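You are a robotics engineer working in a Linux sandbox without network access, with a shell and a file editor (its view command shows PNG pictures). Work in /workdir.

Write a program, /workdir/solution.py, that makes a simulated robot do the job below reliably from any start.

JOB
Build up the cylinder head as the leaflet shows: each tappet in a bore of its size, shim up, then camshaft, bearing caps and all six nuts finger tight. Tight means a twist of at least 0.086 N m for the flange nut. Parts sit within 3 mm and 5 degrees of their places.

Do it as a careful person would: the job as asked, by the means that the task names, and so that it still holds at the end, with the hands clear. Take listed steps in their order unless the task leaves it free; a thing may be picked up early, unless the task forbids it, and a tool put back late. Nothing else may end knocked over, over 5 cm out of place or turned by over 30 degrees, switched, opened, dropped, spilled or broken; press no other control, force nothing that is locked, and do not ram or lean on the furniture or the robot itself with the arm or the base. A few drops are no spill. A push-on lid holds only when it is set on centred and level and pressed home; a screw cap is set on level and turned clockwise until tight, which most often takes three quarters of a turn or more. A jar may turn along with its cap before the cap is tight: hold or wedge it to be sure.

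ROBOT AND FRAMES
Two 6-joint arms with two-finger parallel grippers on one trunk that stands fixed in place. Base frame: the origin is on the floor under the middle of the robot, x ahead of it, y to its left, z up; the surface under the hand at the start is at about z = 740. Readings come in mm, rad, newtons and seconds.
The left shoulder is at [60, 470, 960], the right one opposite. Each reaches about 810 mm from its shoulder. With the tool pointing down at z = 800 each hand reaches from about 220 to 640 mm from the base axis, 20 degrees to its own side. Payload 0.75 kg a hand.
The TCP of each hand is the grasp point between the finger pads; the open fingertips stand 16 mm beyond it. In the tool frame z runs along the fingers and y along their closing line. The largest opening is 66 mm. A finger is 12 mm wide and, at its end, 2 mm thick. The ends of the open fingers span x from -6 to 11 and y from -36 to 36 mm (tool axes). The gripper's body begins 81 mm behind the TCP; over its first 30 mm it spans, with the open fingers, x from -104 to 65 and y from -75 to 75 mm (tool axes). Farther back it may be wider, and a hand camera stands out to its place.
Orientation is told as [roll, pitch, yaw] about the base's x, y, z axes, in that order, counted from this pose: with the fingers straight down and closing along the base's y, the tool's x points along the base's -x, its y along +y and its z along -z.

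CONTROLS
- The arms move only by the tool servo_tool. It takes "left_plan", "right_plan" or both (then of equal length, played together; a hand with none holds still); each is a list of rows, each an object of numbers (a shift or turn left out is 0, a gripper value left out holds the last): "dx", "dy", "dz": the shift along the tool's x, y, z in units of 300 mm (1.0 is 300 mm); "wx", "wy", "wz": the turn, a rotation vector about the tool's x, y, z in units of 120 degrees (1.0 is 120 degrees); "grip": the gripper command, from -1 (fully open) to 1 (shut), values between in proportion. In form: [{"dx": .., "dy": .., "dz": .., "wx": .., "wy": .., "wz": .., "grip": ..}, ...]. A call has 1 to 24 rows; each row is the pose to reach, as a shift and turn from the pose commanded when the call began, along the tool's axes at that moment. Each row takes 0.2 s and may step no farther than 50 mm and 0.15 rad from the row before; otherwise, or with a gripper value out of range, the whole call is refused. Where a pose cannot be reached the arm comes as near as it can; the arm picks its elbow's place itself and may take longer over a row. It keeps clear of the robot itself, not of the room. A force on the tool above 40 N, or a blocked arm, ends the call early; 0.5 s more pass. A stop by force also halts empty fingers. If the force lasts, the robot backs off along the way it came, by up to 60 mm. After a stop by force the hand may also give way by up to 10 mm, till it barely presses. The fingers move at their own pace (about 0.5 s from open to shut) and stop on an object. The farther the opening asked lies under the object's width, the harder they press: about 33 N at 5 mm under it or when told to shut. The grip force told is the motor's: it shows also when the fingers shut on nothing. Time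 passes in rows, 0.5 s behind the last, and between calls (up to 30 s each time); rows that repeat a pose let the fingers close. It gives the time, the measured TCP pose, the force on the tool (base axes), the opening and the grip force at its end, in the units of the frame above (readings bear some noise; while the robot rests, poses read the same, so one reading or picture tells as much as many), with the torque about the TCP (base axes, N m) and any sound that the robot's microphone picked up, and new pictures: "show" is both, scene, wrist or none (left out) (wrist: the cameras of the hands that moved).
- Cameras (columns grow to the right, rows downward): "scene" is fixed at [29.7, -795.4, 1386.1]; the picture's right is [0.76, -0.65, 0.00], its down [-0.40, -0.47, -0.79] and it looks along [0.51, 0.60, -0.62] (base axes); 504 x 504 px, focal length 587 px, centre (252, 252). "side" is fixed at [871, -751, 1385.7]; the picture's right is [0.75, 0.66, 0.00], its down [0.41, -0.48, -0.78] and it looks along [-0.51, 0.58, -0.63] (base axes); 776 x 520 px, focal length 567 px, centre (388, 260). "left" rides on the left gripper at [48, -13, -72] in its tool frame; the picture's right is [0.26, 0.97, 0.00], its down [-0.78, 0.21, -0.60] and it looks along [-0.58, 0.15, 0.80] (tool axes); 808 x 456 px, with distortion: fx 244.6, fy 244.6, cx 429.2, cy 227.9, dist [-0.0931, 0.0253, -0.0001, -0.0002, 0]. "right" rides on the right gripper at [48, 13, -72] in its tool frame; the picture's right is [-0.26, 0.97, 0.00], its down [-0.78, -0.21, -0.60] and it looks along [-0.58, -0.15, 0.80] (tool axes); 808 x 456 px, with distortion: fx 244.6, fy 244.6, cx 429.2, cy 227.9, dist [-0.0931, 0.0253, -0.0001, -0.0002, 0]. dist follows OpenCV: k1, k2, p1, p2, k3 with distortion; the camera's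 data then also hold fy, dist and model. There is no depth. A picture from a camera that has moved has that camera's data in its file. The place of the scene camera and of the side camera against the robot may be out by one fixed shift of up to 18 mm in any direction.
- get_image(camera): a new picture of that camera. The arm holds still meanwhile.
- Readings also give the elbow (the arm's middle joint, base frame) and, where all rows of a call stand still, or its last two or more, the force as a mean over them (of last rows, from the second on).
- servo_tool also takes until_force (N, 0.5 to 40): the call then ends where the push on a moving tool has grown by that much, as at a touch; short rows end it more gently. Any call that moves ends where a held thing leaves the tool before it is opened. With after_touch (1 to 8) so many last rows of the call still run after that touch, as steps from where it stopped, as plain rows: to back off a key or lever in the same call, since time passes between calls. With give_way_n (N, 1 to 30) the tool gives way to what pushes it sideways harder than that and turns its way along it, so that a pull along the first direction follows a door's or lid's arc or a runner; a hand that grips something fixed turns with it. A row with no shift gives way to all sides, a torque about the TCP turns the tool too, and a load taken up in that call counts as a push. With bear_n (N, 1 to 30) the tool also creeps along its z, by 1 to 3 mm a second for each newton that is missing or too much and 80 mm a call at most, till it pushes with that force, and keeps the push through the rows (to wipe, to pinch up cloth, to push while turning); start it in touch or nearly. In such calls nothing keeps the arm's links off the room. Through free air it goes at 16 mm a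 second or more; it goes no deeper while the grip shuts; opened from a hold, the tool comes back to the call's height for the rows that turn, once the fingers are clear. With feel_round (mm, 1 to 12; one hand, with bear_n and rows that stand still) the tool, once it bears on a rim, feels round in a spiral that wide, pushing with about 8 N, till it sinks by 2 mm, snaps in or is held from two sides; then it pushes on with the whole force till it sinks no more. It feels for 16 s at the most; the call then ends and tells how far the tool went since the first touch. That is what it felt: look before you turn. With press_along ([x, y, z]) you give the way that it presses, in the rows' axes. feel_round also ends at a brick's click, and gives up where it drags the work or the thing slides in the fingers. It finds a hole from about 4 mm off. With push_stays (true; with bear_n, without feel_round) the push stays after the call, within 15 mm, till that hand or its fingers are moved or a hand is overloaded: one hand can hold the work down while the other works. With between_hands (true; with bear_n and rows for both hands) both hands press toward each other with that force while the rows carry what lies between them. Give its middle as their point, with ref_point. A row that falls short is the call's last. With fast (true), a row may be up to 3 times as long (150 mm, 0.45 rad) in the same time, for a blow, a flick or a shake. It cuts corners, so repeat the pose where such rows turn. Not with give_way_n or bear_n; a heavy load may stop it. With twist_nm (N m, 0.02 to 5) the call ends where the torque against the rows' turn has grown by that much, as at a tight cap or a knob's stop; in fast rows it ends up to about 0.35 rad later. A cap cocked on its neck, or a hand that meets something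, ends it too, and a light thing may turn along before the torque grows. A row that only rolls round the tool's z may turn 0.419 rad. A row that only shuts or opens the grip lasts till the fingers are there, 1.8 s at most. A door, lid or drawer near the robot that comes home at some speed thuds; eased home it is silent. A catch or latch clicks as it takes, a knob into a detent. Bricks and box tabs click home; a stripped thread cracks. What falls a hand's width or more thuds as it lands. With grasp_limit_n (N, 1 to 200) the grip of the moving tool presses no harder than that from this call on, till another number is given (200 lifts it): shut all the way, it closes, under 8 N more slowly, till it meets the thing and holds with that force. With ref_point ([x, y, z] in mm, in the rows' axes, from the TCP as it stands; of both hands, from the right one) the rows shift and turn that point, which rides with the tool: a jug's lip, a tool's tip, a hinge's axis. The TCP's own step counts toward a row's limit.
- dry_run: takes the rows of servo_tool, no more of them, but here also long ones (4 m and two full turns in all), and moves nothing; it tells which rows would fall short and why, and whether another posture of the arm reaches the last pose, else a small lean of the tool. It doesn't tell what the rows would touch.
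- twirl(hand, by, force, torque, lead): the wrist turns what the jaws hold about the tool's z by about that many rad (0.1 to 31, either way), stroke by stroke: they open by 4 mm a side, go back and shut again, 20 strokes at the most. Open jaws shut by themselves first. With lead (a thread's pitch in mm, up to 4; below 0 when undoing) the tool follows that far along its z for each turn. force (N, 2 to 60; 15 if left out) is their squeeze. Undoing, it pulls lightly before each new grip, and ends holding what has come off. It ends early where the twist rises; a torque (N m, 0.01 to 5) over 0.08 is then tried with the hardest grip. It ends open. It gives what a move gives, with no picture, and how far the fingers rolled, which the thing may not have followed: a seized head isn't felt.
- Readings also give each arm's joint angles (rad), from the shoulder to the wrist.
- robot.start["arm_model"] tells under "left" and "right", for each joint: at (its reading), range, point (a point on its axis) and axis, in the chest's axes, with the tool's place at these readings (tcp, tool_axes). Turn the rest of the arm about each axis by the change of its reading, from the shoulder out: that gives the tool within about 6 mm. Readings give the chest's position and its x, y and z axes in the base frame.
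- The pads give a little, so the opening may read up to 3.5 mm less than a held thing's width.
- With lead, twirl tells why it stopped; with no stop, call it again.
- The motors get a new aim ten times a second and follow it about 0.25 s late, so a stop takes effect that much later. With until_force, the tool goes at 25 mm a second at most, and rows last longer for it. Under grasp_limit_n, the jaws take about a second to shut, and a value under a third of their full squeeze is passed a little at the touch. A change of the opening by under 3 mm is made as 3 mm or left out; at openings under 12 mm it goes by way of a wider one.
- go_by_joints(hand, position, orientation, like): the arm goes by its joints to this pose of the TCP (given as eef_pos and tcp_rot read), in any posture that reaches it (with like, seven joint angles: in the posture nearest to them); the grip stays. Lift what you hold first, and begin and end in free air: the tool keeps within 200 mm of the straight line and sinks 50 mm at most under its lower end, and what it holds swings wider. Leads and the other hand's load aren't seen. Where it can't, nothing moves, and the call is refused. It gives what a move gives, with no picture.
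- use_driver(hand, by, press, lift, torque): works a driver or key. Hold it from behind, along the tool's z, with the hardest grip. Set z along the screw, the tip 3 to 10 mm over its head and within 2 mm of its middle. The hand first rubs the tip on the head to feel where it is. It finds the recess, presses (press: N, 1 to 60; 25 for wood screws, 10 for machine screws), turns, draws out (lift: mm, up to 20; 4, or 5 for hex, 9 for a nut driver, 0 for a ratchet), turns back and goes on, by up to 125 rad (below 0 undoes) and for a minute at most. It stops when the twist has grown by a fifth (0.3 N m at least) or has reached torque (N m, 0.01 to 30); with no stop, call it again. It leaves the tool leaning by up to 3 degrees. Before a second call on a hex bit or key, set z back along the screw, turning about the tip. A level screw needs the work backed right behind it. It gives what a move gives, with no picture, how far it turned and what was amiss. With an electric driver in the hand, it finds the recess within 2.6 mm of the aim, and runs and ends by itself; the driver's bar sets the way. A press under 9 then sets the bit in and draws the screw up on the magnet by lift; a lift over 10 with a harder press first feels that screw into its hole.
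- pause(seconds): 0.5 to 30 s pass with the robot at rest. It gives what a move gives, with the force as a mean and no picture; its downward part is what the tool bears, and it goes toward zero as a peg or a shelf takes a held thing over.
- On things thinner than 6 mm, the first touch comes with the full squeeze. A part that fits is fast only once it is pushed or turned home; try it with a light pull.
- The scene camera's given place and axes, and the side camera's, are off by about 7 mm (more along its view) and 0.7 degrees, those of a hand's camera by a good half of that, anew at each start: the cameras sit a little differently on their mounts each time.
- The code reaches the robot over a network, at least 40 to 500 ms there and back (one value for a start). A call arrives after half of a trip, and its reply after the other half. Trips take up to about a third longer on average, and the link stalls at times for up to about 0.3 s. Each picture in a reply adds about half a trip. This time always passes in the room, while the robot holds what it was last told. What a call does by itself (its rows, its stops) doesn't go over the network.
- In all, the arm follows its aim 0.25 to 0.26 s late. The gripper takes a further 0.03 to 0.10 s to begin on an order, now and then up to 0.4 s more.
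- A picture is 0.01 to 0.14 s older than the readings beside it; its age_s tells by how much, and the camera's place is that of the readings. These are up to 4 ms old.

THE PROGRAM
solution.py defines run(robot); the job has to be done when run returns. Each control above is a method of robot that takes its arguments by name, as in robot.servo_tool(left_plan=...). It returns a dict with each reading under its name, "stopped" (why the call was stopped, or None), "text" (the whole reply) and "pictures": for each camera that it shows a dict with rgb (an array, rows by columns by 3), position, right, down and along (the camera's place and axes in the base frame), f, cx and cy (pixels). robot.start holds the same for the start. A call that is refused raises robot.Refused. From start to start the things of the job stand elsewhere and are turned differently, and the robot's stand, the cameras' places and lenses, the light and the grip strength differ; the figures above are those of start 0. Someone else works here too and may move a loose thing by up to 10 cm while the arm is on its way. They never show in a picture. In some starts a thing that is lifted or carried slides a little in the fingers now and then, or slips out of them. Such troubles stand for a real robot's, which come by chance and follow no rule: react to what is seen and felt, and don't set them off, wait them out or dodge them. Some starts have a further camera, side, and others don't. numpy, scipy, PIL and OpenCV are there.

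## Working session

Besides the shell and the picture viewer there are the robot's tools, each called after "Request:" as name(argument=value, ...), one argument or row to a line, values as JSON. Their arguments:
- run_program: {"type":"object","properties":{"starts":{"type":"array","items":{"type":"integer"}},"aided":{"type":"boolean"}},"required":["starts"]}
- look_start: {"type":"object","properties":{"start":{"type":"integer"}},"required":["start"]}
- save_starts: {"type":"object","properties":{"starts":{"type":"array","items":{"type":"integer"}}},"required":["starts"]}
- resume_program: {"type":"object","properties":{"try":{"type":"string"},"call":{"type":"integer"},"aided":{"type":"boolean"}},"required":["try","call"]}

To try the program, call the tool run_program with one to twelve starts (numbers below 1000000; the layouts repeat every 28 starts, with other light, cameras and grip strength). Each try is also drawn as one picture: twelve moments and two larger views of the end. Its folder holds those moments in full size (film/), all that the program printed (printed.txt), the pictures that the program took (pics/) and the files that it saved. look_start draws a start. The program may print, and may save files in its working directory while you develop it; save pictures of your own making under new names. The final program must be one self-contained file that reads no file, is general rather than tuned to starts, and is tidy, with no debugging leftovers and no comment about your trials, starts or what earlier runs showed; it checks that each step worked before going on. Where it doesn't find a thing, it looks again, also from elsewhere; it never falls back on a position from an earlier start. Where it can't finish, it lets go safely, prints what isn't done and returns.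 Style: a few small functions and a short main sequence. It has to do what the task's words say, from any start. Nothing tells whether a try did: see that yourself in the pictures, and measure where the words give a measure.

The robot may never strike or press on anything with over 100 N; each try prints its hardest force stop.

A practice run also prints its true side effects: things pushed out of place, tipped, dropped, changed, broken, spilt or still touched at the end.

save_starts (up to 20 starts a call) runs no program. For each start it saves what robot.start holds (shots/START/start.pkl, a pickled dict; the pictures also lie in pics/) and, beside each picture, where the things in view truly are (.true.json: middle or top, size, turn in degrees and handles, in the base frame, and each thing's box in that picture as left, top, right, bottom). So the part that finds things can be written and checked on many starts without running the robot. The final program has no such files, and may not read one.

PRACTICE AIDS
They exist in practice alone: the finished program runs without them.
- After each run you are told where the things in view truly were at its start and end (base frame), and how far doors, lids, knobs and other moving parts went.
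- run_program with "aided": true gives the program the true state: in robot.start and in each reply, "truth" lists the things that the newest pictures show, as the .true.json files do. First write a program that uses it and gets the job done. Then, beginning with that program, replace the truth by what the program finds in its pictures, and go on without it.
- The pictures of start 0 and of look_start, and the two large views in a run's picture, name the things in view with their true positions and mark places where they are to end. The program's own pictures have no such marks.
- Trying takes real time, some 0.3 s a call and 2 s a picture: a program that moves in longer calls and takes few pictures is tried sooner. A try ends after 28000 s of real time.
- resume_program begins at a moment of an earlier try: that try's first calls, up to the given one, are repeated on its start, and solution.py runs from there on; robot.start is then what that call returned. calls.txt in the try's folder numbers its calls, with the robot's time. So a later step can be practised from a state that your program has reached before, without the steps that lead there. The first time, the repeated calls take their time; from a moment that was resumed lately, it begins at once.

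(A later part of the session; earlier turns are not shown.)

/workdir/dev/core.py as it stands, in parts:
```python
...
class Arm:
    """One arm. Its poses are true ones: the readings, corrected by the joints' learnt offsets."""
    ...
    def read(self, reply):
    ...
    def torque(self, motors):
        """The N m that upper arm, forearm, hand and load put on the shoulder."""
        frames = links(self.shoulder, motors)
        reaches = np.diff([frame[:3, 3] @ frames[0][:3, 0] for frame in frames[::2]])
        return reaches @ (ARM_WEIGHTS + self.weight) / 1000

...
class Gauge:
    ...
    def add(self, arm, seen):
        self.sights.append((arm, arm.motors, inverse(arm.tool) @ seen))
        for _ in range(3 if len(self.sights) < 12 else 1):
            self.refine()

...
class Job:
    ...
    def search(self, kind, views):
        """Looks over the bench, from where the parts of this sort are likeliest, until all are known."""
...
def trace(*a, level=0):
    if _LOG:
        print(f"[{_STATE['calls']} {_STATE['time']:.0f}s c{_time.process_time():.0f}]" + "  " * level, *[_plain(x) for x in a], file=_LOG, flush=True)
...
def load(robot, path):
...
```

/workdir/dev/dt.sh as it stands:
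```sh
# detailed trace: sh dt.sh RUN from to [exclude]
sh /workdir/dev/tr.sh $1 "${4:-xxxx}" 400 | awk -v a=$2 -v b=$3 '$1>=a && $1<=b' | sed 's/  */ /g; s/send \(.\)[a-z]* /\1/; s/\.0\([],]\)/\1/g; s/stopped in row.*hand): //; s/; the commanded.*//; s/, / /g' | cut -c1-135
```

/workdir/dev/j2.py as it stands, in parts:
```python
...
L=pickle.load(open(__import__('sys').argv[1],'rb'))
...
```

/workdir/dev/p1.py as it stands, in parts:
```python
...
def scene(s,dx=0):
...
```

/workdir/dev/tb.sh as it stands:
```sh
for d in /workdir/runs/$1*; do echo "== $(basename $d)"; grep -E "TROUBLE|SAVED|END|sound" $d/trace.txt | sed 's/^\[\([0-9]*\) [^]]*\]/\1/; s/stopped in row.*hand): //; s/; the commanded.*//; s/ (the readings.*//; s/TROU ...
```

Request:
run_program(
  starts=[39],
  aided=true,
)

```text
start 39: the program ran to its end; ended at 212 s after 256 calls; force stops 0; side effects: none; picture: runs/031_start39/film.png
truly, at the start (base frame, mm): large tappet middle [531.0, 259.0, 757.0], turned -71.0 degrees; small tappet middle [554.0, 193.0, 757.0], turned -71.0 degrees; large tappet middle [496.0, 173.0, 757.0], turned -71.0 degrees; small tappet middle [590.0, 279.0, 757.0], turned -71.0 degrees; large tappet middle [473.0, 239.0, 757.0], turned -71.0 degrees; small tappet middle [613.0, 213.0, 757.0], turned -71.0 degrees; camshaft middle [458.0, -117.0, 780.0], turned -91.0 degrees; bearing cap middle [628.0, -371.0, 754.0], turned -98.0 degrees; bearing cap middle [620.0, -429.0, 754.0], turned -98.0 degrees; bearing cap middle [612.0, -486.0, 754.0], turned -98.0 degrees; flange nut middle [550.0, -361.0, 750.0], turned -98.0 degrees; flange nut middle [504.0, -355.0, 750.0], turned -98.0 degrees; flange nut middle [542.0, -418.0,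 750.0], turned -98.0 degrees; flange nut middle [496.0, -412.0, 750.0], turned -98.0 degrees; flange nut middle [534.0, -476.0, 750.0], turned -98.0 degrees; flange nut middle [488.0, -469.0, 750.0], turned -98.0 degrees
truly, at the end (base frame, mm): large tappet middle [531.0, 259.0, 757.0], turned -71.0 degrees; small tappet middle [554.0, 193.0, 757.0], turned -71.0 degrees; large tappet middle [496.0, 173.0, 757.0], turned -71.0 degrees; small tappet middle [590.0, 279.0, 757.0], turned -71.0 degrees; large tappet middle [473.0, 239.0, 757.0], turned -71.0 degrees; small tappet middle [613.0, 213.0, 757.0], turned -71.0 degrees; camshaft middle [458.0, -117.0, 780.0], turned -91.0 degrees; bearing cap middle [628.0, -371.0, 754.0], turned -98.0 degrees; bearing cap middle [620.0, -429.0, 754.0], turned -98.0 degrees; bearing cap middle [612.0, -486.0, 754.0], turned -98.0 degrees; flange nut middle [550.0, -361.0, 750.0], turned -98.0 degrees; flange nut middle [504.0, -355.0, 750.0], turned -98.0 degrees; flange nut middle [542.0, -418.0, 750.0], turned -98.0 degrees; flange nut middle [496.0, -412.0, 750.0], turned -98.0 degrees; flange nut middle [534.0, -476.0, 750.0], turned -98.0 degrees; flange nut middle [488.0, -469.0, 750.0], turned -98.0 degrees
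time: 212.4
left_eef_pos: [331.6, 428.3, 1029.1]
left_tcp_rot: [-0.003, -0.34, 0.0]
left_wrist_force: [4.2, -1.8, 2.0]
left_moment: [0.04, 0.16, 0.05]
left_grip_width: 66.0
left_finger_force: 0.1
left_joint angles: [0.197, -0.49, 0.0, 2.18, -0.068, 1.121, 0.215]
left_elbow: [-26.9, 487.0, 1253.1]
right_eef_pos: [501.6, -194.1, 895.7]
right_tcp_rot: [0.037, -0.323, 0.888]
right_wrist_force: [-6.1, -1.8, 0.2]
right_moment: [0.1, -0.11, -0.03]
right_grip_width: 66.0
right_finger_force: 0.0
right_joint angles: [0.499, 0.464, 0.0, 1.504, 0.197, 0.895, -0.497]
right_elbow: [224.9, -379.9, 1200.6]
chest position: [-0.1, 0.1, 959.9]
chest axes: [[1.0, 0.0, 0.0], [0.0, 1.0, 0.0], [0.0, 0.0, 1.0]]
```

```bash
cd /workdir && cp runs/031_start39/log.pkl /tmp/store/log031.pkl; dev/py j2.py /tmp/store/log031.pkl; python3 -c "
import pickle;L=pickle.load(open('/tmp/store/log031.pkl','rb'));print((L[-1]['t']-L[0]['t'])/len(L))"
```

```text
reading-fk mean [-0.02 -0.81  0.67 -0.11  0.   -0.08] sd [0.89 1.11 0.89 0.37 0.36 0.29]
reading-fk mean [-0.19  0.05  0.72  0.14  0.01  0.19] sd [0.81 0.9  0.91 0.23 0.28 0.18]
0.43792388268879484
```

View /workdir/tmp/z.png

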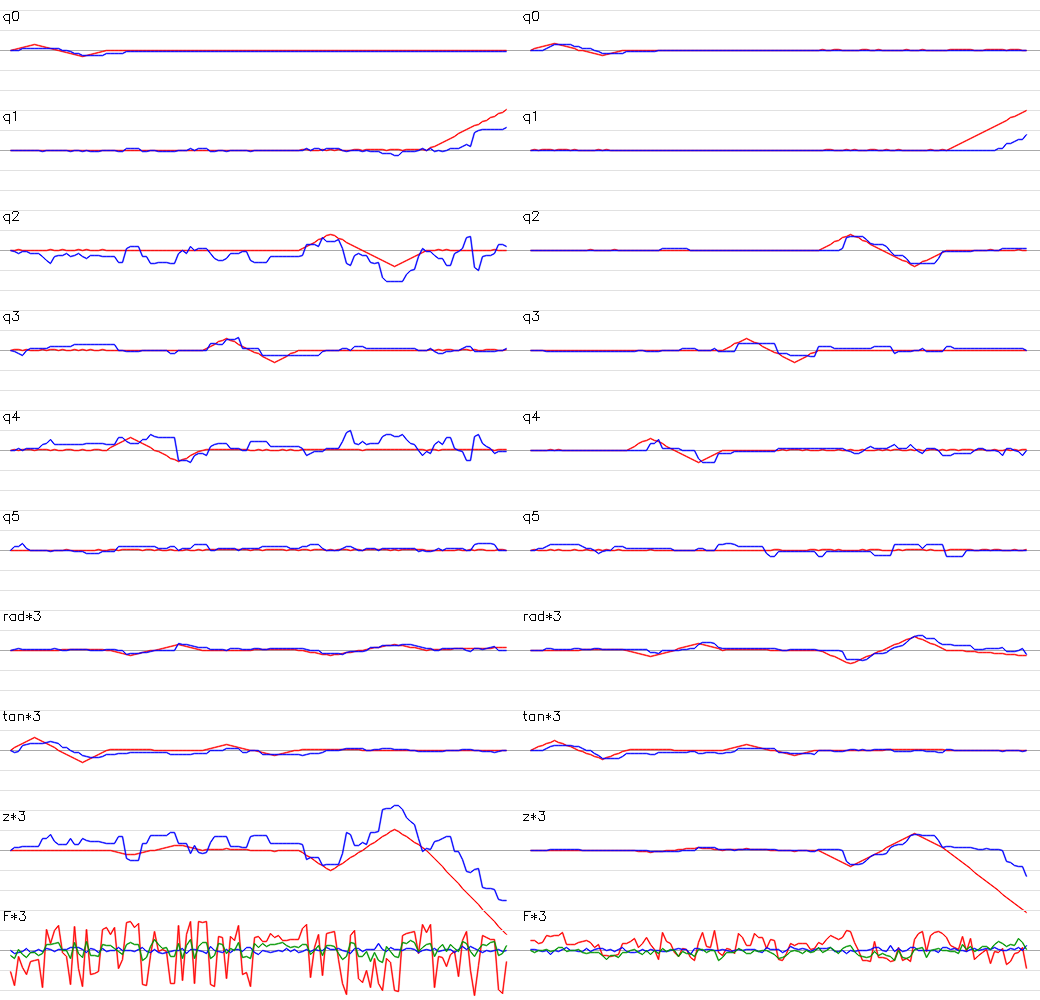

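```bash
cd /workdir && sh dev/tb.sh 028_start4; cat dev/tr.sh; n=$(grep "SAVED seat10" runs/028_start40/trace.txt | awk '{print $NF}'); sh dev/dt.sh 028_start40 $n $((n+75)) "send" | head -120
```

```text
== 028_start40
#f [57 large tappet is not where it was] [74 large tappet is not where it was] #0 #1 #2 #3 [343 small tappet would not go down] #4 #5 #6 [487 bearing cap would not go down] #7 #8 #9 #10 [796 flange nut would not go down] [909 fingers missed the flange nut] [926 fingers missed the flange nut] [961 flange nut would not go down] [979 flange nut would not go down] [1017 flange nut would not go down] [1053 flange nut would not go down] 
== 028_start47
#f [47 large tappet is not where it was] #0 [120 large tappet would not go down] #1 #2 #3 #4 #5 #6 #7 #8 #9 #10 #11 #12 #13 #14 #15 [1250 END 0] 
== 028_start49
#f #0 #1 #2 [239 fingers missed the small tappet] [260 small tappet has slid in the fingers] #3 #4 #5 #6 [525 bearing cap would not go down] #7 #8 #9 #10 [835 flange nut is not where it was] [854 flange nut is not where it was] [873 flange nut is not where it was] [890 fingers missed the flange nut] [905 fingers missed the flange nut] [910 flange nut has turned] [926 flange nut is not where it was] [946 flange nut is not where it was] 
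cut -c1-${3:-170} /workdir/runs/$1*/trace.txt | sed 's/^\[\([0-9]*\) [^]]*\]/\1/' | grep -Ev "${2:-send|settle}"
754 head (60 0.91) [-0.3 -0.1 0.1 0 -0.3 -0.4]
754 inspect (30 1.0) [-0.2 -0.4 -11 -0.1 0 0.2] TRUE [623 -102 868] yaw 172.0 tilt 0 off [-0.5 3.6 -0.7]
754 SAVED seat10 754
754 PLAN flange nut [618.5 -248.1 740.2] right 2.2 tilt 45
754 cross right 940 [618.3 -255.2 805.8]
759 locate (60 1.0) [0 -0 -0.3 -2.1 2 3.4]
762 locate (60 1.0) [0 -0.1 1.1 0.5 0.1 0.2]
762 centre [-0.5 -0.4 -9.6]
763 lower [-0.6 0.2 6.4] push 0.0 0
764 lower [-1.9 -0 2.1] push 0.0 0
765 lower [0.8 0.5 -0.1] push 0.0 0
766 locate (60 1.0) [0 -0 2.4 0.3 0.1 -0]
766 grasp error [-2.7 -0.1 -2.4 0.2 0.7 -0.2] TRUE [615 -254 750] yaw -122.0 tilt 0 off [ 0.9 6. -0.3]
767 shut 12.3 13.3
769 in hand (51 1.0) [-0.2 0.4 0.2 -0.6 0.1 0.1] w 12.3 lean 0.32 TRUE [615 -254 783] yaw -125.0 tilt 0 off [ 0.2 5.5 -1.1]
769 STOP seat [622.1 -6.4 868.1] lean 0.0 0 hand 45.0
769 cross right 940 [617 -10.5 919.6]
773 in hand (42 0.82) [-0.3 0.6 0.4 -0.5 0.1 -0.1] w 12.3 lean 0.6 TRUE [622 -10 904] yaw -173.0 tilt 1 off [-0. 4.7 -1.3]
773 head (64 0.77) [0.2 -0.1 0.2 -0 0.5 0.3]
775 in hand (40 0.78) [-0.4 0.6 0.4 -0.6 0.2 -0.1] w 12.3 lean 0.11 TRUE [622 -10 889] yaw -173.0 tilt 0 off [ 0.5 4.8 -0.7]
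775 head (83 0.78) [0.2 -0.1 0.2 0.1 0.2 0.6]
775 centre [-0.5 -1 -5.2]
776 in hand (40 0.78) [-0.4 0.7 0.5 -0.5 0.2 -0.1] w 12.3 lean 0.02 TRUE [622 -10 889] yaw -173.0 tilt 0 off [ 0.6 4.7 -0.7]
776 head (82 0.77) [0.2 -0.1 0.2 0.1 0.2 0.6]
776 centre [-0.5 -1.1 -5.2]
777 centre [1.8 1.2 3]
778 lower [0.8 0.5 7] push 3.57 0
779 lower [0.6 0.2 6] push 4.66 0
780 lower [-0.1 -0.1 5.3] push 4.33 1
781 lower [0.1 -0.9 5.2] push 4.6 2
782 lower [0.3 -0.8 5.3] push 5.12 3
783 lower [-1 1 5.4] push 5.63 4
784 lower [0.3 -0.1 4.2] push 4.83 5
785 lower [0.2 0.3 3.9] push 4.95 6
786 lower [0.2 0.3 3.9] push 5.35 7
787 lower [0.2 0.3 3.9] push 5.75 8
788 lower [-0.6 -0.3 5.3] push 7.48 9
789 lower [1 -2.1 5.9] push 8.48 10
790 lower [-0.3 0.3 7.7] push 10.72 11
791 lower [0.3 0.3 4] push 5.36 12
792 lower [1 -0.1 8.5] push 10.31 13
793 lower [-0.2 -0.2 4.9] push 5.16 14
794 lower [-0 0 4.3] push 4.97 15
795 lower [-0.2 0.3 11.7] push 12.74 16
796 in hand (40 0.78) [-0.6 1 0.6 -0.4 0.2 -0.3] w 12.3 lean 0.29 TRUE [622 -11 888] yaw -172.0 tilt 1 off [-0.1 5.1 -1.6]
796 head (80 0.79) [0.1 -0.1 0.2 0 0.4 0.1]
796 lowered [-0.2 0.1 0.1 0.4 0.5 12.1]
796 TROUBLE the flange nut would not go down
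797 PLAN flange nut [622.1 -5.8 880.3] right 1.99 tilt 45
797 STOP seat [622.1 -6.4 868.1] lean 0.0 0 hand 45.0
797 cross right 920 [616.9 -10.7 919.8]
801 in hand (41 0.8) [-0.6 1.2 0.6 -0.5 0.2 -0.2] w 12.3 lean 0.41 TRUE [623 -11 904] yaw -172.0 tilt 0 off [-0.4 5.1 -1.7]
801 head (70 0.74) [0.3 -0 0.2 0.1 1 0.5]
803 in hand (42 0.82) [-0.5 0.9 0.5 -0.5 0.2 -0.2] w 12.3 lean 0.51 TRUE [621 -10 886] yaw -172.0 tilt 1 off [1. 5.3 0.4]
803 head (83 0.78) [0.1 -0.1 0.3 0.2 -0 1.5]
803 centre [0.3 -1.5 -2.3]
804 centre [0.7 0.4 3.5]
805 in hand (43 0.84) [-0.4 0.8 0.4 -0.4 0.2 -0.4] w 12.3 lean 0.87 TRUE [621 -11 882] yaw -172.0 tilt 1 off [ 0.6 4.5 -1.5]
805 head (69 0.76) [0.1 -0.1 0.2 0.1 0.3 0.1]
805 centre [0.2 0.1 2.2]
806 lower [1.1 0.7 6.8] push 2.61 0
807 lower [0.6 -0.2 4.9] push 1.3 0
808 lower [0.4 0.3 4.9] push 3.22 0
809 lower [1.4 0.4 3.5] push 1.61 0
810 lower [1.1 0.3 3] push 3.1 0
811 lower [0.6 0.5 2.9] push 5.01 0
812 lower [0.7 0.5 2.7] push 6.81 0
813 lower [0.9 0.3 0.2] push 3.41 0
814 in hand (42 0.84) [-0.7 1 0.7 -0.5 0.1 -0.3] w 12.3 lean 0.23 TRUE [623 -10 876] yaw -171.0 tilt 0 off [-0.2 4. -1.5]
814 head (73 0.72) [0.1 0.1 -0 -0.1 0.6 0.4]
814 lowered [0.1 0.1 0.3 1.2 0.2 -0]
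817 head (52 0.74) [0.2 -0.1 0.2 0 0.9 0.2]
817 inspect (55 0.92) [1.1 -0.9 -1 5.1 2.7 4.1] TRUE [623 -10 876] yaw -171.0 tilt 0 off [ 3.5 7.1 -4.8]
817 PLAN flange nut [626.6 -2.8 865.2] right 1.98 tilt 45
817 cross right 780 [620.9 -7.7 930.6]
820 locate (57 0.95) [-0 0 0.8 -2.8 -0.7 1.8]
823 locate (52 0.87) [0 0.1 3.8 1.6 -0.2 0.6]
823 centre [1.4 -1.1 -10.5]
824 centre [-0.6 -1.2 -11.5]
825 centre [-0.4 -0.4 -10.2]
826 lower [-1 -1.2 3.7] push 0.0 0
827 lower [-0.1 -0.2 5.5] push 3.75 0
828 lower [-0.6 2 4.5] push 4.79 0
829 lower [0.4 0.7 4.6] push 6.88 0
```

```bash
cd /workdir && sh dev/dt.sh 028_start40 830 930 "send|lower \[|centre|head|cross|in hand" | cut -c1-125; echo; sh dev/dt.sh 028_start49 822 912 "send|head|cross|in hand|lower \[" | cut -c1-125
```

```text
834 locate (45 0.75) [-0.1 -0.1 -5.4 0.3 0.3 0.2]
834 grasp error [1.2 -0.3 1 -0.4 -0.6 -0.3] TRUE [623 -10 876] yaw -171.0 tilt 0 off [ 2.7 6.3 -2.2]
835 shut 13.8 13.3
837 STOP seat [622.1 -6.4 868.1] lean 0.0 0 hand 45.0
857 lowered [0.3 -0.7 -0.2 1.8 0.8 0.1]
860 inspect (50 0.83) [0.8 -1.2 -0.6 4.7 2.5 5] TRUE [623 -10 876] yaw -171.0 tilt 0 off [ 3.1 6.8 -3.9]
860 PLAN flange nut [626.2 -3.1 866.1] right 1.98 tilt 45
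863 locate (60 1.0) [-0 0.1 -0.2 -2.2 -1.1 1]
866 locate (46 0.77) [0 0.1 1.1 1.4 0.5 0.7]
873 locate (46 0.77) [-0 0 -0.5 -1.3 -0.9 0.5]
873 grasp error [-0.5 -0.3 -0.3 -0 -0.4 -1.6] TRUE [623 -10 876] yaw -171.0 tilt 0 off [ 1.3 5. -1.7]
874 shut 13.8 13.3
876 STOP seat [622.1 -6.4 868.1] lean 0.0 0 hand 45.0
889 lowered [0.5 -0.4 0.4 1.7 0.2 0.7]
892 inspect (56 0.93) [0.8 -1.1 0.7 4.6 2.2 4.6] TRUE [623 -10 876] yaw -169.0 tilt 0 off [ 3.1 6.5 -4.3]
892 PLAN flange nut [626.2 -3.4 865.7] right 1.98 tilt 45
895 locate (54 0.9) [0 0 1 -2.3 -0.5 1.4]
898 locate (53 0.88) [-0 0 0.3 1.3 0.1 0.7]
909 locate (51 0.85) [-0 0 0.9 -1.9 -0.7 1]
909 grasp error [-0.4 -0.3 -0.8 -3 1.1 -3.8] TRUE [623 -10 876] yaw -169.0 tilt 0 off [ 0.4 4.8 -1.3]
909 TROUBLE the fingers missed the flange nut
910 PLAN flange nut [623.5 -5.1 868.7] right 1.97 tilt 45
914 locate (60 1.0) [-0.1 0 -2 -0.2 0.6 -1.2]
917 locate (54 0.9) [-0 0 0.6 2.3 0.1 0.2]
926 locate (50 0.83) [-0 0 1.6 -2 -0.6 0.9]
926 grasp error [-1.4 -1.3 -1.7 -2.7 1.9 -3.8] TRUE [623 -10 876] yaw -169.0 tilt 0 off [ 0.5 4.9 -1.4]
926 TROUBLE the fingers missed the flange nut
927 PLAN flange nut [623.6 -5 868.6] right 1.97 tilt 45

825 locate (60 1.0) [0 -0.1 -1.7 4 -1.3 2.4]
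828 locate (57 0.95) [0 -0 7 -1.2 -0.5 0.9]
828 centre [-3.2 -2.2 -10.8]
829 centre [-1.4 -0 -9.4]
830 centre [-0.1 -0.3 -8]
835 locate (25 0.42) [5.8 -11.6 0.4 5.9 2.6 1]
835 LOST flange nut [495 -229.7 743.5] TRUE [488 -230 750] yaw -101.0 tilt 0 off [ 7. 0.3 -0.5]
835 TROUBLE the flange nut is not where it was
840 found flange nut (60 1.0) [-0 0 17.3 493.8 -227.6 740.2] TRUE [488 -230 750] yaw -101.0 tilt 0 off [ 5.8 2.4 -3.8]
840 PLAN flange nut [493.8 -227.6 740.2] right 2.78 tilt 55
843 locate (60 1.0) [0 -0.1 0.7 4.4 -0.2 2.1]
846 locate (58 0.97) [0 -0 7.2 -1.5 -0.6 1.2]
846 centre [-3.2 -1.5 -10.5]
847 centre [-2.3 0.1 -8.8]
848 centre [0.2 -0.4 -7.2]
854 locate (26 0.43) [4.7 -8.8 1.3 8.3 4.1 0.5]
854 LOST flange nut [495.3 -230.1 743.4] TRUE [488 -230 750] yaw -101.0 tilt 0 off [ 7.3 -0.1 -0.6]
854 TROUBLE the flange nut is not where it was
859 found flange nut (59 0.98) [-0 0 19.4 493.8 -227.7 740.2] TRUE [488 -230 750] yaw -101.0 tilt 0 off [ 5.8 2.3 -3.8]
859 PLAN flange nut [493.8 -227.7 740.2] right 2.78 tilt 55
862 locate (60 1.0) [0 -0.1 -0.5 4.4 -0.1 2]
865 locate (56 0.93) [0 -0 5.3 -2.2 -1.1 1.5]
865 centre [-4.2 -1.7 -9.5]
866 centre [-1.6 -0.1 -8.3]
867 centre [-1.1 0.3 -6.3]
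868 centre [0.4 -0 -4.6]
873 locate (26 0.43) [4.3 -7.9 1.5 5.4 2.8 0.1]
873 LOST flange nut [494.7 -229.9 743.8] TRUE [488 -230 750] yaw -101.0 tilt 0 off [ 6.7 0.1 -0.2]
873 TROUBLE the flange nut is not where it was
878 found flange nut (60 1.0) [-0 0 15.7 493.7 -227.7 740.2] TRUE [488 -230 750] yaw -101.0 tilt 0 off [ 5.7 2.3 -3.8]
878 PLAN flange nut [493.7 -227.7 740.2] right 2.77 tilt 55
881 locate (60 1.0) [0 -0.1 3 4.3 -0.1 2]
884 locate (56 0.93) [0.8 -2.6 2.5 3.6 1.4 0.4]
884 centre [3.7 -2.6 -7.7]
885 centre [-1 -1.8 -6.3]
886 centre [-0.8 -1 -5]
887 centre [0.4 0.2 -2.7]
890 locate (40 0.67) [0.1 0 2.3 -3.6 -1.4 1.1]
890 grasp error [-3.3 -3.2 -3.3 2.1 -0.1 -4] TRUE [488 -230 750] yaw -101.0 tilt 0 off [ 8.3 -0.8 -0.4]
890 TROUBLE the fingers missed the flange nut
891 PLAN flange nut [496.6 -230.9 743.6] right 2.86 tilt 55
895 locate (60 1.0) [-0.3 0.1 -4.5 1.1 1.3 -2.1]
898 locate (51 0.85) [0.2 0.1 4.7 -0.2 -0.6 1.9]
898 centre [-1.5 -1.6 -8.9]
899 centre [-0.9 -0.7 -7.9]
900 centre [0.7 0.9 -5.9]
901 centre [0.3 -0.4 -3.4]
905 locate (25 0.45) [6.4 -7.5 -1.2 9.9 -6.9 0.2]
905 grasp error [-4.3 -9.8 -0.6 -3.5 -8.6 2.5] TRUE [488 -230 750] yaw -101.0 tilt 0 off [ 12.2 -12.2 -0.1]
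905 TROUBLE the fingers missed the flange nut
906 PLAN flange nut [501.5 -242.2 744.1] right 3.03 tilt 10
910 locate (60 1.0) [-10.2 -6.8 -2.6 -9.6 -10.2 -2.4]
910 TROUBLE the flange nut has turned
911 PLAN flange nut [493.4 -231.4 739.8] right 2.71 tilt 55
```

```bash
cd /workdir && cat dev/sheet.py dev/vw.py; dev/py sheet.py 028_start49 "(825,828,835,884,890,905)" 4 45; cp tmp/z.png tmp/z1.png;  dev/py sheet.py 028_start40 "(814,817,820,823,834,909)" 4 45; python3 -c "
import cv2,numpy as np
a=cv2.imread('/workdir/tmp/z1.png');b=cv2.imread('/workdir/tmp/z.png');print(a.shape);cv2.imwrite('/workdir/tmp/z.png',np.vstack([a,b]))"
```

```text
import sys,glob; sys.path.insert(0,'/workdir/dev')
from core import *
def sheet(run,calls,out,k=3,half=70,draw=True):
    ims=[]
    for v in kept('/tmp/store/'+run,min(calls),max(calls)):
        d=v.info
        if d['call'] in calls and d['kind']:
            K=KIND[d['kind']];F=d['frame']
            im=drawn(v,[(K.shape,F)] if draw else [],k,(carried(F,(K.shape.low+K.shape.high)/2),half));cv2.putText(im,'%s %d'%(d['tag'],d['call']),(5,15),0,.5,(0,255,255));ims.append(im)
    while len(ims)%3: ims.append(ims[0]*0)
    cv2.imwrite(out,np.vstack([np.hstack(ims[i:i+3]) for i in range(0,len(ims),3)]))
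if __name__=='__main__': sheet(sys.argv[1],eval(sys.argv[2]),'/workdir/tmp/z.png',*map(eval,sys.argv[3:]))
import sys
from core import *
# vw.py RUN calls... : full hand views with head + part overlay
run=sys.argv[1];calls=list(map(int,sys.argv[2:]));ims=[]
for v in kept('/tmp/store/'+run,min(calls),max(calls)):
    d=v.info
    if d['call'] in calls:
        im=drawn(v,[(KIND[d['kind']].shape,d['frame'])] if d['kind'] else [],1);cv2.putText(im,'%s %d'%(d['tag'],d['call']),(5,15),0,.5,(0,255,255));ims.append(im)
        S=Scene([],d['head']);P=gripper_points(d['opening'],d['opening']);W=carried(d['tool'],P);g=HEAD.distance(carried(inverse(d['head']),W));k=g.argmin()
        print(d['call'],'gap to head',g[k].round(1),'tool pt',P[k].round(1),'head pt',carried(inverse(d['head']),W[k]).round(1))
if len(ims)%2 and len(ims)>1: ims.append(ims[0]*0)
cv2.imwrite('/workdir/tmp/z.png',np.vstack([np.hstack(ims[i:i+2]) for i in range(0,len(ims),2)]))
(720, 1080, 3)
```

View /workdir/tmp/z.png

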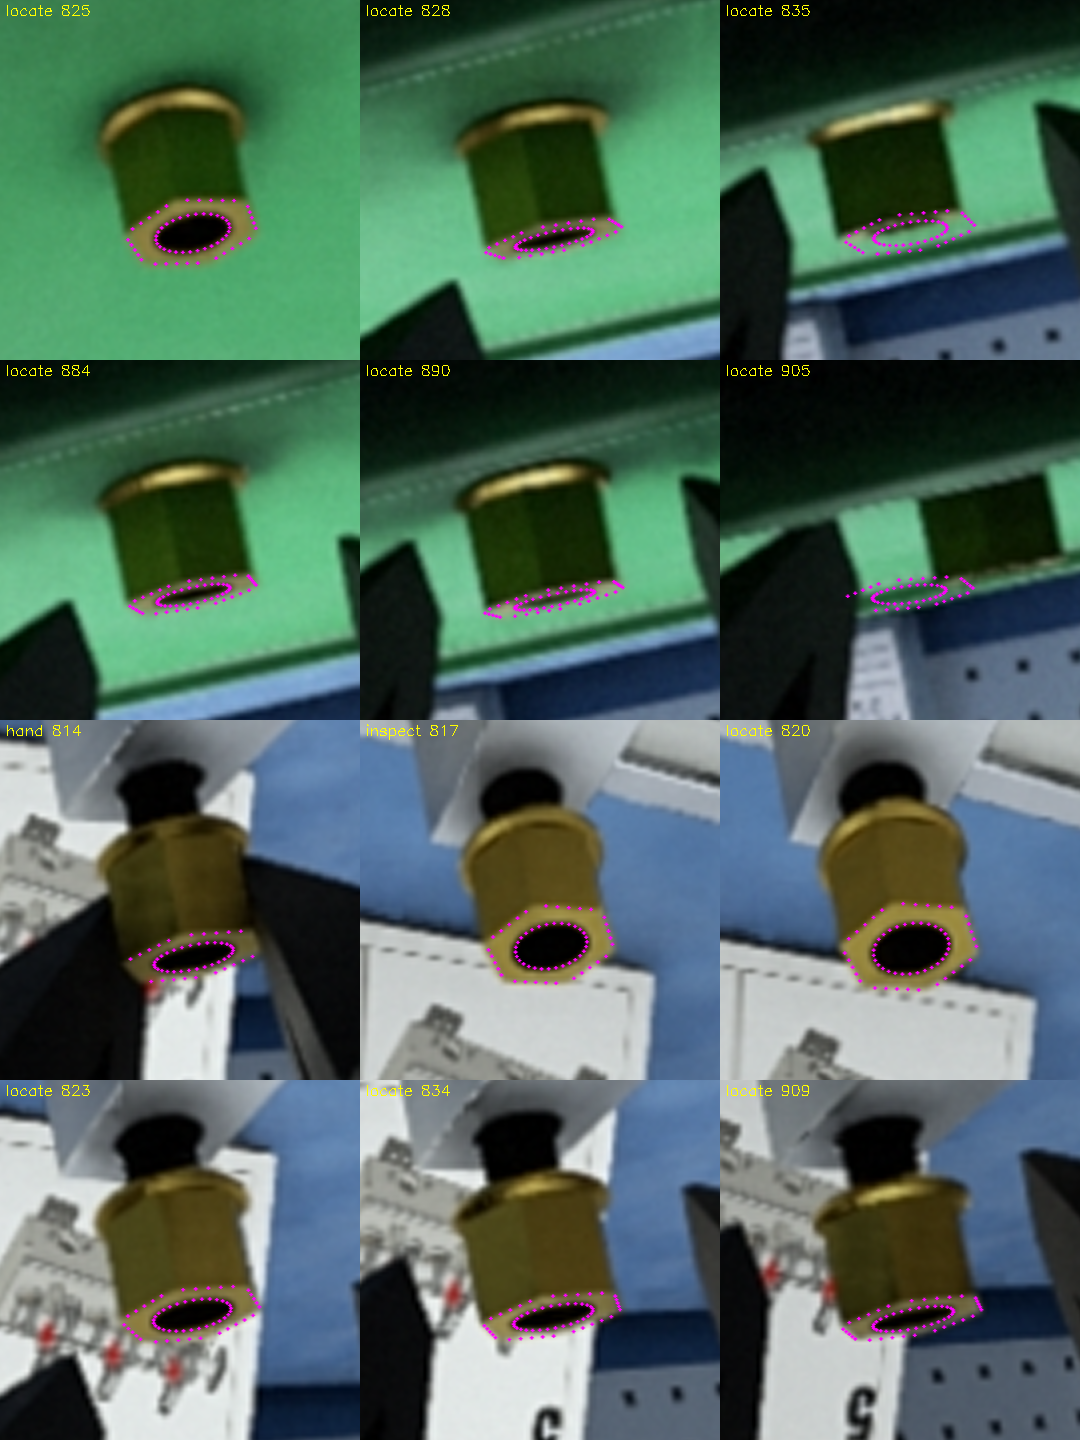

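```bash
cd /workdir && python3 - <<'E'
import json,glob
f=sorted(glob.glob('shots/*/pics/*scene.true.json'))[0]
d=json.load(open(f));d=d if isinstance(d,list) else d.get('things',d)
seen=set()
for t in d:
    if t['name'] not in seen: seen.add(t['name']);print({k:v for k,v in t.items() if k!='box'})
E
for d in /tmp/store/*/; do n=$(grep -c "\] shut" $d/trace.txt); s=$(grep -c "stopped.*\(left the\|leaves\|no longer\|slipped\|held\)" $d/trace.txt); l=$(grep -c "TROUBLE.*has slid" $d/trace.txt); echo $(basename $d) lifts $n out $s slid $l; done; grep -h "!! stopped" /tmp/store/*/trace.txt | sed 's/.*!! stopped//; s/[0-9]\+/N/g' | cut -c1-110 | sort | uniq -c
```

```text
{'name': 'large tappet', 'centre': [434.0, 218.0, 757.0], 'size': [33.0, 33.0, 27.0], 'yaw': -73.0, 'tilt': 0, 'foot_top_z': [744.0, 771.0]}
{'name': 'small tappet', 'centre': [455.0, 152.0, 757.0], 'size': [28.0, 28.0, 27.0], 'yaw': -73.0, 'tilt': 0, 'foot_top_z': [744.0, 771.0]}
{'name': 'camshaft', 'centre': [334.0, -122.0, 780.0], 'size': [307.0, 58.0, 58.0], 'yaw': -93.0, 'tilt': 0, 'foot_top_z': [751.0, 809.0]}
{'name': 'bearing cap', 'centre': [611.0, -399.0, 754.0], 'size': [16.0, 62.0, 20.0], 'yaw': -104.0, 'tilt': 0, 'foot_top_z': [744.0, 764.0]}
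{'name': 'flange nut', 'centre': [534.0, -379.0, 750.0], 'size': [15.0, 15.0, 12.0], 'yaw': -104.0, 'tilt': 0, 'foot_top_z': [744.0, 756.0]}
009_start17 lifts 0 out 0 slid 0
009_start19 lifts 0 out 0 slid 0
009_start7 lifts 0 out 0 slid 0
012_start0 lifts 0 out 0 slid 0
012_start24 lifts 0 out 0 slid 0
012_start27 lifts 0 out 0 slid 0
013_start24 lifts 0 out 0 slid 0
015_start24 lifts 0 out 0 slid 0
016_start24 lifts 0 out 0 slid 0
021_start24 lifts 2 out 0 slid 0
024_start4 lifts 9 out 3 slid 2
025_start1 lifts 1 out 0 slid 0
026_start1 lifts 1 out 0 slid 0
026_start21 lifts 2 out 3 slid 0
026_start23 lifts 1 out 0 slid 0
026_start25 lifts 1 out 0 slid 0
026_start4 lifts 3 out 3 slid 2
026_start9 lifts 1 out 0 slid 0
027_start1 lifts 2 out 0 slid 1
028_start29 lifts 8 out 0 slid 2
028_start32 lifts 19 out 6 slid 1
028_start39 lifts 11 out 3 slid 2
028_start40 lifts 18 out 0 slid 0
028_start47 lifts 19 out 0 slid 0
028_start49 lifts 17 out 0 slid 1
      1  stopped in row N (left hand): the arm was blocked (forearm on something outside); the commanded pose is now t
      4  stopped in row N (left hand): the arm was blocked; the commanded pose is now the measured one
      6  stopped in row N (left hand): the force on the tool passed its limit at N N (the readings are from after the 
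      4  stopped in row N (left hand): the held thing left the tool; the commanded pose is now the measured one
      2  stopped in row N (right hand): the arm was blocked (hand on something outside); the commanded pose is now the
      4  stopped in row N (right hand): the arm was blocked; the commanded pose is now the measured one
      6  stopped in row N (right hand): the force on the tool passed its limit at N N (the readings are from after the
      2  stopped in row N (right hand): the held thing left the tool; the commanded pose is now the measured one
```

```bash
cd /tmp/store; for d in */; do grep -n -A14 "!! stopped.*held thing" $d/trace.txt | grep -E "stopped in row|LOST|found|sound" | grep -v "send\|TROUBLE" | sed "s#^[0-9]*.#$d #; s/; the commanded.*//" | cut -c1-170; done; grep -h -B3 "TROUBLE.*has slid" 028*/trace.txt | grep "in hand" | cut -c1-150
```

```text
024_start4/ [167 267s c53] !! stopped stopped in row 6 (left hand): the held thing left the tool
024_start4/ [168 267s c53] LOST small tappet [499.6 215.2 780] TRUE [503.0, 221.0, 757.0] yaw -123.0 tilt 0 off [-3.4 -5.8 36.5]
024_start4/ [173 273s c53] found small tappet (81, 0.92) [-0 -0 -0 500.2 217 741.2] TRUE [503.0, 221.0, 757.0] yaw -123.0 tilt 0 off [-2.9 -4.  -2.3]
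026_start21/ [58 142s c53] !! stopped stopped in row 6 (right hand): the held thing left the tool
026_start21/ [59 142s c53] LOST camshaft [472.2 -3.6 819.1] TRUE [468.0, 8.0, 780.0] yaw -92.0 tilt 19 off [  4.  -31.8  38.9]
026_start21/ [64 150s c63] found camshaft (156, 0.81) [16.7 16.3 87 472.2 -8 778.8] TRUE [468.0, 8.0, 780.0] yaw -92.0 tilt 19 off [ 4.7  4.2 -1.2]
026_start4/ [202 518s c252] !! stopped stopped in row 5 (left hand): the held thing left the tool
026_start4/ [203 518s c252] LOST camshaft [304.3 -57.4 866.1] TRUE [266.0, -26.0, 793.0] yaw -97.0 tilt 87 off [ 38.8 -11.3  73.1]
028_start32/ [133 262s c35] !! stopped stopped in row 6 (left hand): the held thing left the tool
028_start32/ [134 262s c35] LOST large tappet [437.4 342 780.6] TRUE [439.0, 343.0, 757.0] yaw -124.0 tilt 0 off [-1.6 -1.  37.1]
028_start32/ [139 270s c36] found large tappet (79, 0.88) [-0 -0 -0 436.3 339.7 741.6] TRUE [439.0, 343.0, 757.0] yaw -124.0 tilt 0 off [-2.7 -3.3 -1.9]
028_start32/ [365 770s c146] !! stopped stopped in row 4 (right hand): the held thing left the tool
028_start32/ [366 770s c146] LOST camshaft [472.8 -205.3 844.8] TRUE [486.0, -217.0, 763.0] yaw 174.0 tilt 11 off [ 6.9  9.8 82.8]
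028_start32/ [371 778s c153] found camshaft (218, 0.79) [-13 -1.6 -6.6 459.7 -218 761.8] TRUE [486.0, -217.0, 763.0] yaw 174.0 tilt 11 off [-6.3 -3.2 -0.4]
028_start39/ [508 736s c157] !! stopped stopped in row 6 (left hand): the held thing left the tool
028_start39/ [509 736s c157] LOST small tappet [615.1 208.5 782.2] TRUE [619.0, 248.0, 758.0] yaw -10.0 tilt 90 off [ -3.9 -39.5  37.7]
[484 926s c331] in hand (75, 0.87) [-6.5 6.6 1.6 -2.4 -0 4.4] w 26.5 lean 0.0 TRUE [400.0, -44.0, 835.0] yaw 109.0 tilt 1 off [-4.2  3.2  0.6]
[489 964s c364] in hand (27, 0.31) [-0.2 0.8 0.3 2.4 -5.4 -6.5] w 26.5 lean 0.0 TRUE [368.0, 15.0, 848.0] yaw 44.0 tilt 15 off [-5.1  1.6  1.6]
[256 516s c87] in hand (68, 0.85) [0.2 -0.9 -0 0.4 0 -4.9] w 26.4 lean 0.6 TRUE [416.0, 37.0, 845.0] yaw 130.0 tilt 0 off [-3.7 -3.6  4.9]
[208 323s c70] in hand (74, 0.81) [0.4 0.3 -0.5 -2.7 0.1 -3.2] w 31.5 lean 1.48 TRUE [567.0, -63.0, 846.0] yaw -24.0 tilt 2 off [-2.6 -5.2  3.5]
[335 490s c111] in hand (43, 1.0) [-0.3 11.1 0.1 -0.7 -0 2.2] w 31.5 lean 13.35 TRUE [598.0, -85.0, 821.0] yaw 33.0 tilt 15 off [-2.5 -4.8 -2.4]
[260 365s c48] in hand (72, 1.0) [-0.3 -0.3 -0.1 -3.7 0.2 2.4] w 26.6 lean 0.46 TRUE [565.0, -3.0, 863.0] yaw -151.0 tilt 0 off [ 4.5  2.6 -4.3]
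```

```bash
cd /workdir && cat > tmp/a.py <<'E'
import re,glob,numpy as np
np.set_printoptions(precision=1,suppress=True,linewidth=200)
# shoulder behaviour in fine steps: lag before step (command - q before), motion, lag after
R=[]
for f in sorted(glob.glob('/tmp/store/028*/trace.txt')):
    L=open(f).read().split('\n');prev=None
    for i,l in enumerate(L):
        m=re.search(r'send (\w+) (\d+) at \[(.*?)\] e \[(.*?)\] q \[(.*?)\]',l)
        if not m: continue
        cur=dict(side=m[1],n=int(m[2]),p=np.array(m[3].split(),float),e=np.array(m[4].split(),float),q=np.array(m[5].split(),float))
        if prev and prev['side']==cur['side'] and 'lower [' in L[i+1]:
            R.append((f[20:22],cur['side'][0],cur['q'],cur['e'],cur['q']-prev['q'],cur['p']-prev['p']))
        prev=cur
import pickle;pickle.dump(R,open('/tmp/R.pkl','wb'))
from core import *
class A: shoulder=np.zeros(3);weight=0
for key in sorted({r[:2] for r in R}):
    S=[r for r in R if r[:2]==key and r[2][2]>1000]
    if len(S)<10: continue
    T=np.array([Arm.torque(A,r[2]/1000) for r in S]);e=np.array([r[3] for r in S]);d=np.array([r[4] for r in S])
    nom=-3.46*T+13.3+1.05*T
    mv=d[:,1]>2
    x=(e[:,1]-nom)[mv];x=x[np.abs(x-np.median(x))<10]
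    out='%s n=%d shoulder moving: lag-nominal %.1f sd %.1f;'%(key,mv.sum(),x.mean(),x.std())
    for j in (0,2,3,4):
        out+=' j%d +%.1f %.1f'%(j,np.median(e[d[:,j]>1.5,j]) if (d[:,j]>1.5).any() else 99,np.median(e[d[:,j]<-1.5,j]) if (d[:,j]<-1.5).any() else 99)
    print(out)
E
dev/py ../tmp/a.py
```

```text
('29', 'l') n=17 shoulder moving: lag-nominal 0.0 sd 2.0; j0 +1.5 -3.0 j2 +2.5 -16.0 j3 +1.0 -1.0 j4 +8.0 -1.0
('29', 'r') n=7 shoulder moving: lag-nominal 0.9 sd 0.9; j0 +1.0 -3.0 j2 +0.0 -15.5 j3 +-0.5 0.0 j4 +6.0 -2.0
('32', 'l') n=22 shoulder moving: lag-nominal 0.3 sd 1.5; j0 +1.0 -2.5 j2 +2.0 -13.0 j3 +1.5 1.0 j4 +6.0 -6.0
('32', 'r') n=33 shoulder moving: lag-nominal -2.8 sd 3.7; j0 +2.0 -2.0 j2 +4.0 -12.0 j3 +0.0 1.0 j4 +2.0 -7.0
('39', 'l') n=19 shoulder moving: lag-nominal -0.2 sd 1.5; j0 +2.0 -2.5 j2 +1.0 -13.0 j3 +1.0 -2.0 j4 +3.0 -2.0
('39', 'r') n=4 shoulder moving: lag-nominal 1.5 sd 2.2; j0 +2.0 -1.0 j2 +1.0 -15.0 j3 +0.5 -2.0 j4 +2.0 -4.0
('40', 'l') n=29 shoulder moving: lag-nominal 1.4 sd 1.9; j0 +4.0 -1.0 j2 +0.0 -12.0 j3 +-2.0 -4.0 j4 +3.0 -2.0
('40', 'r') n=15 shoulder moving: lag-nominal 1.0 sd 2.1; j0 +2.0 -2.5 j2 +4.0 -12.5 j3 +0.0 -8.5 j4 +3.0 -1.0
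('47', 'l') n=12 shoulder moving: lag-nominal -1.8 sd 2.4; j0 +-1.0 -4.0 j2 +3.0 -12.0 j3 +4.0 -1.0 j4 +4.0 -5.0
('47', 'r') n=32 shoulder moving: lag-nominal 0.5 sd 2.3; j0 +1.5 -3.0 j2 +5.0 -12.0 j3 +-1.5 -2.0 j4 +0.5 -5.0
('49', 'l') n=21 shoulder moving: lag-nominal -0.1 sd 1.7; j0 +0.0 -5.0 j2 +6.5 -14.5 j3 +5.5 -3.0 j4 +2.5 -7.0
('49', 'r') n=29 shoulder moving: lag-nominal -0.7 sd 2.0; j0 +3.0 -2.0 j2 +5.0 -9.0 j3 +-2.0 -11.0 j4 +3.0 -4.0
```

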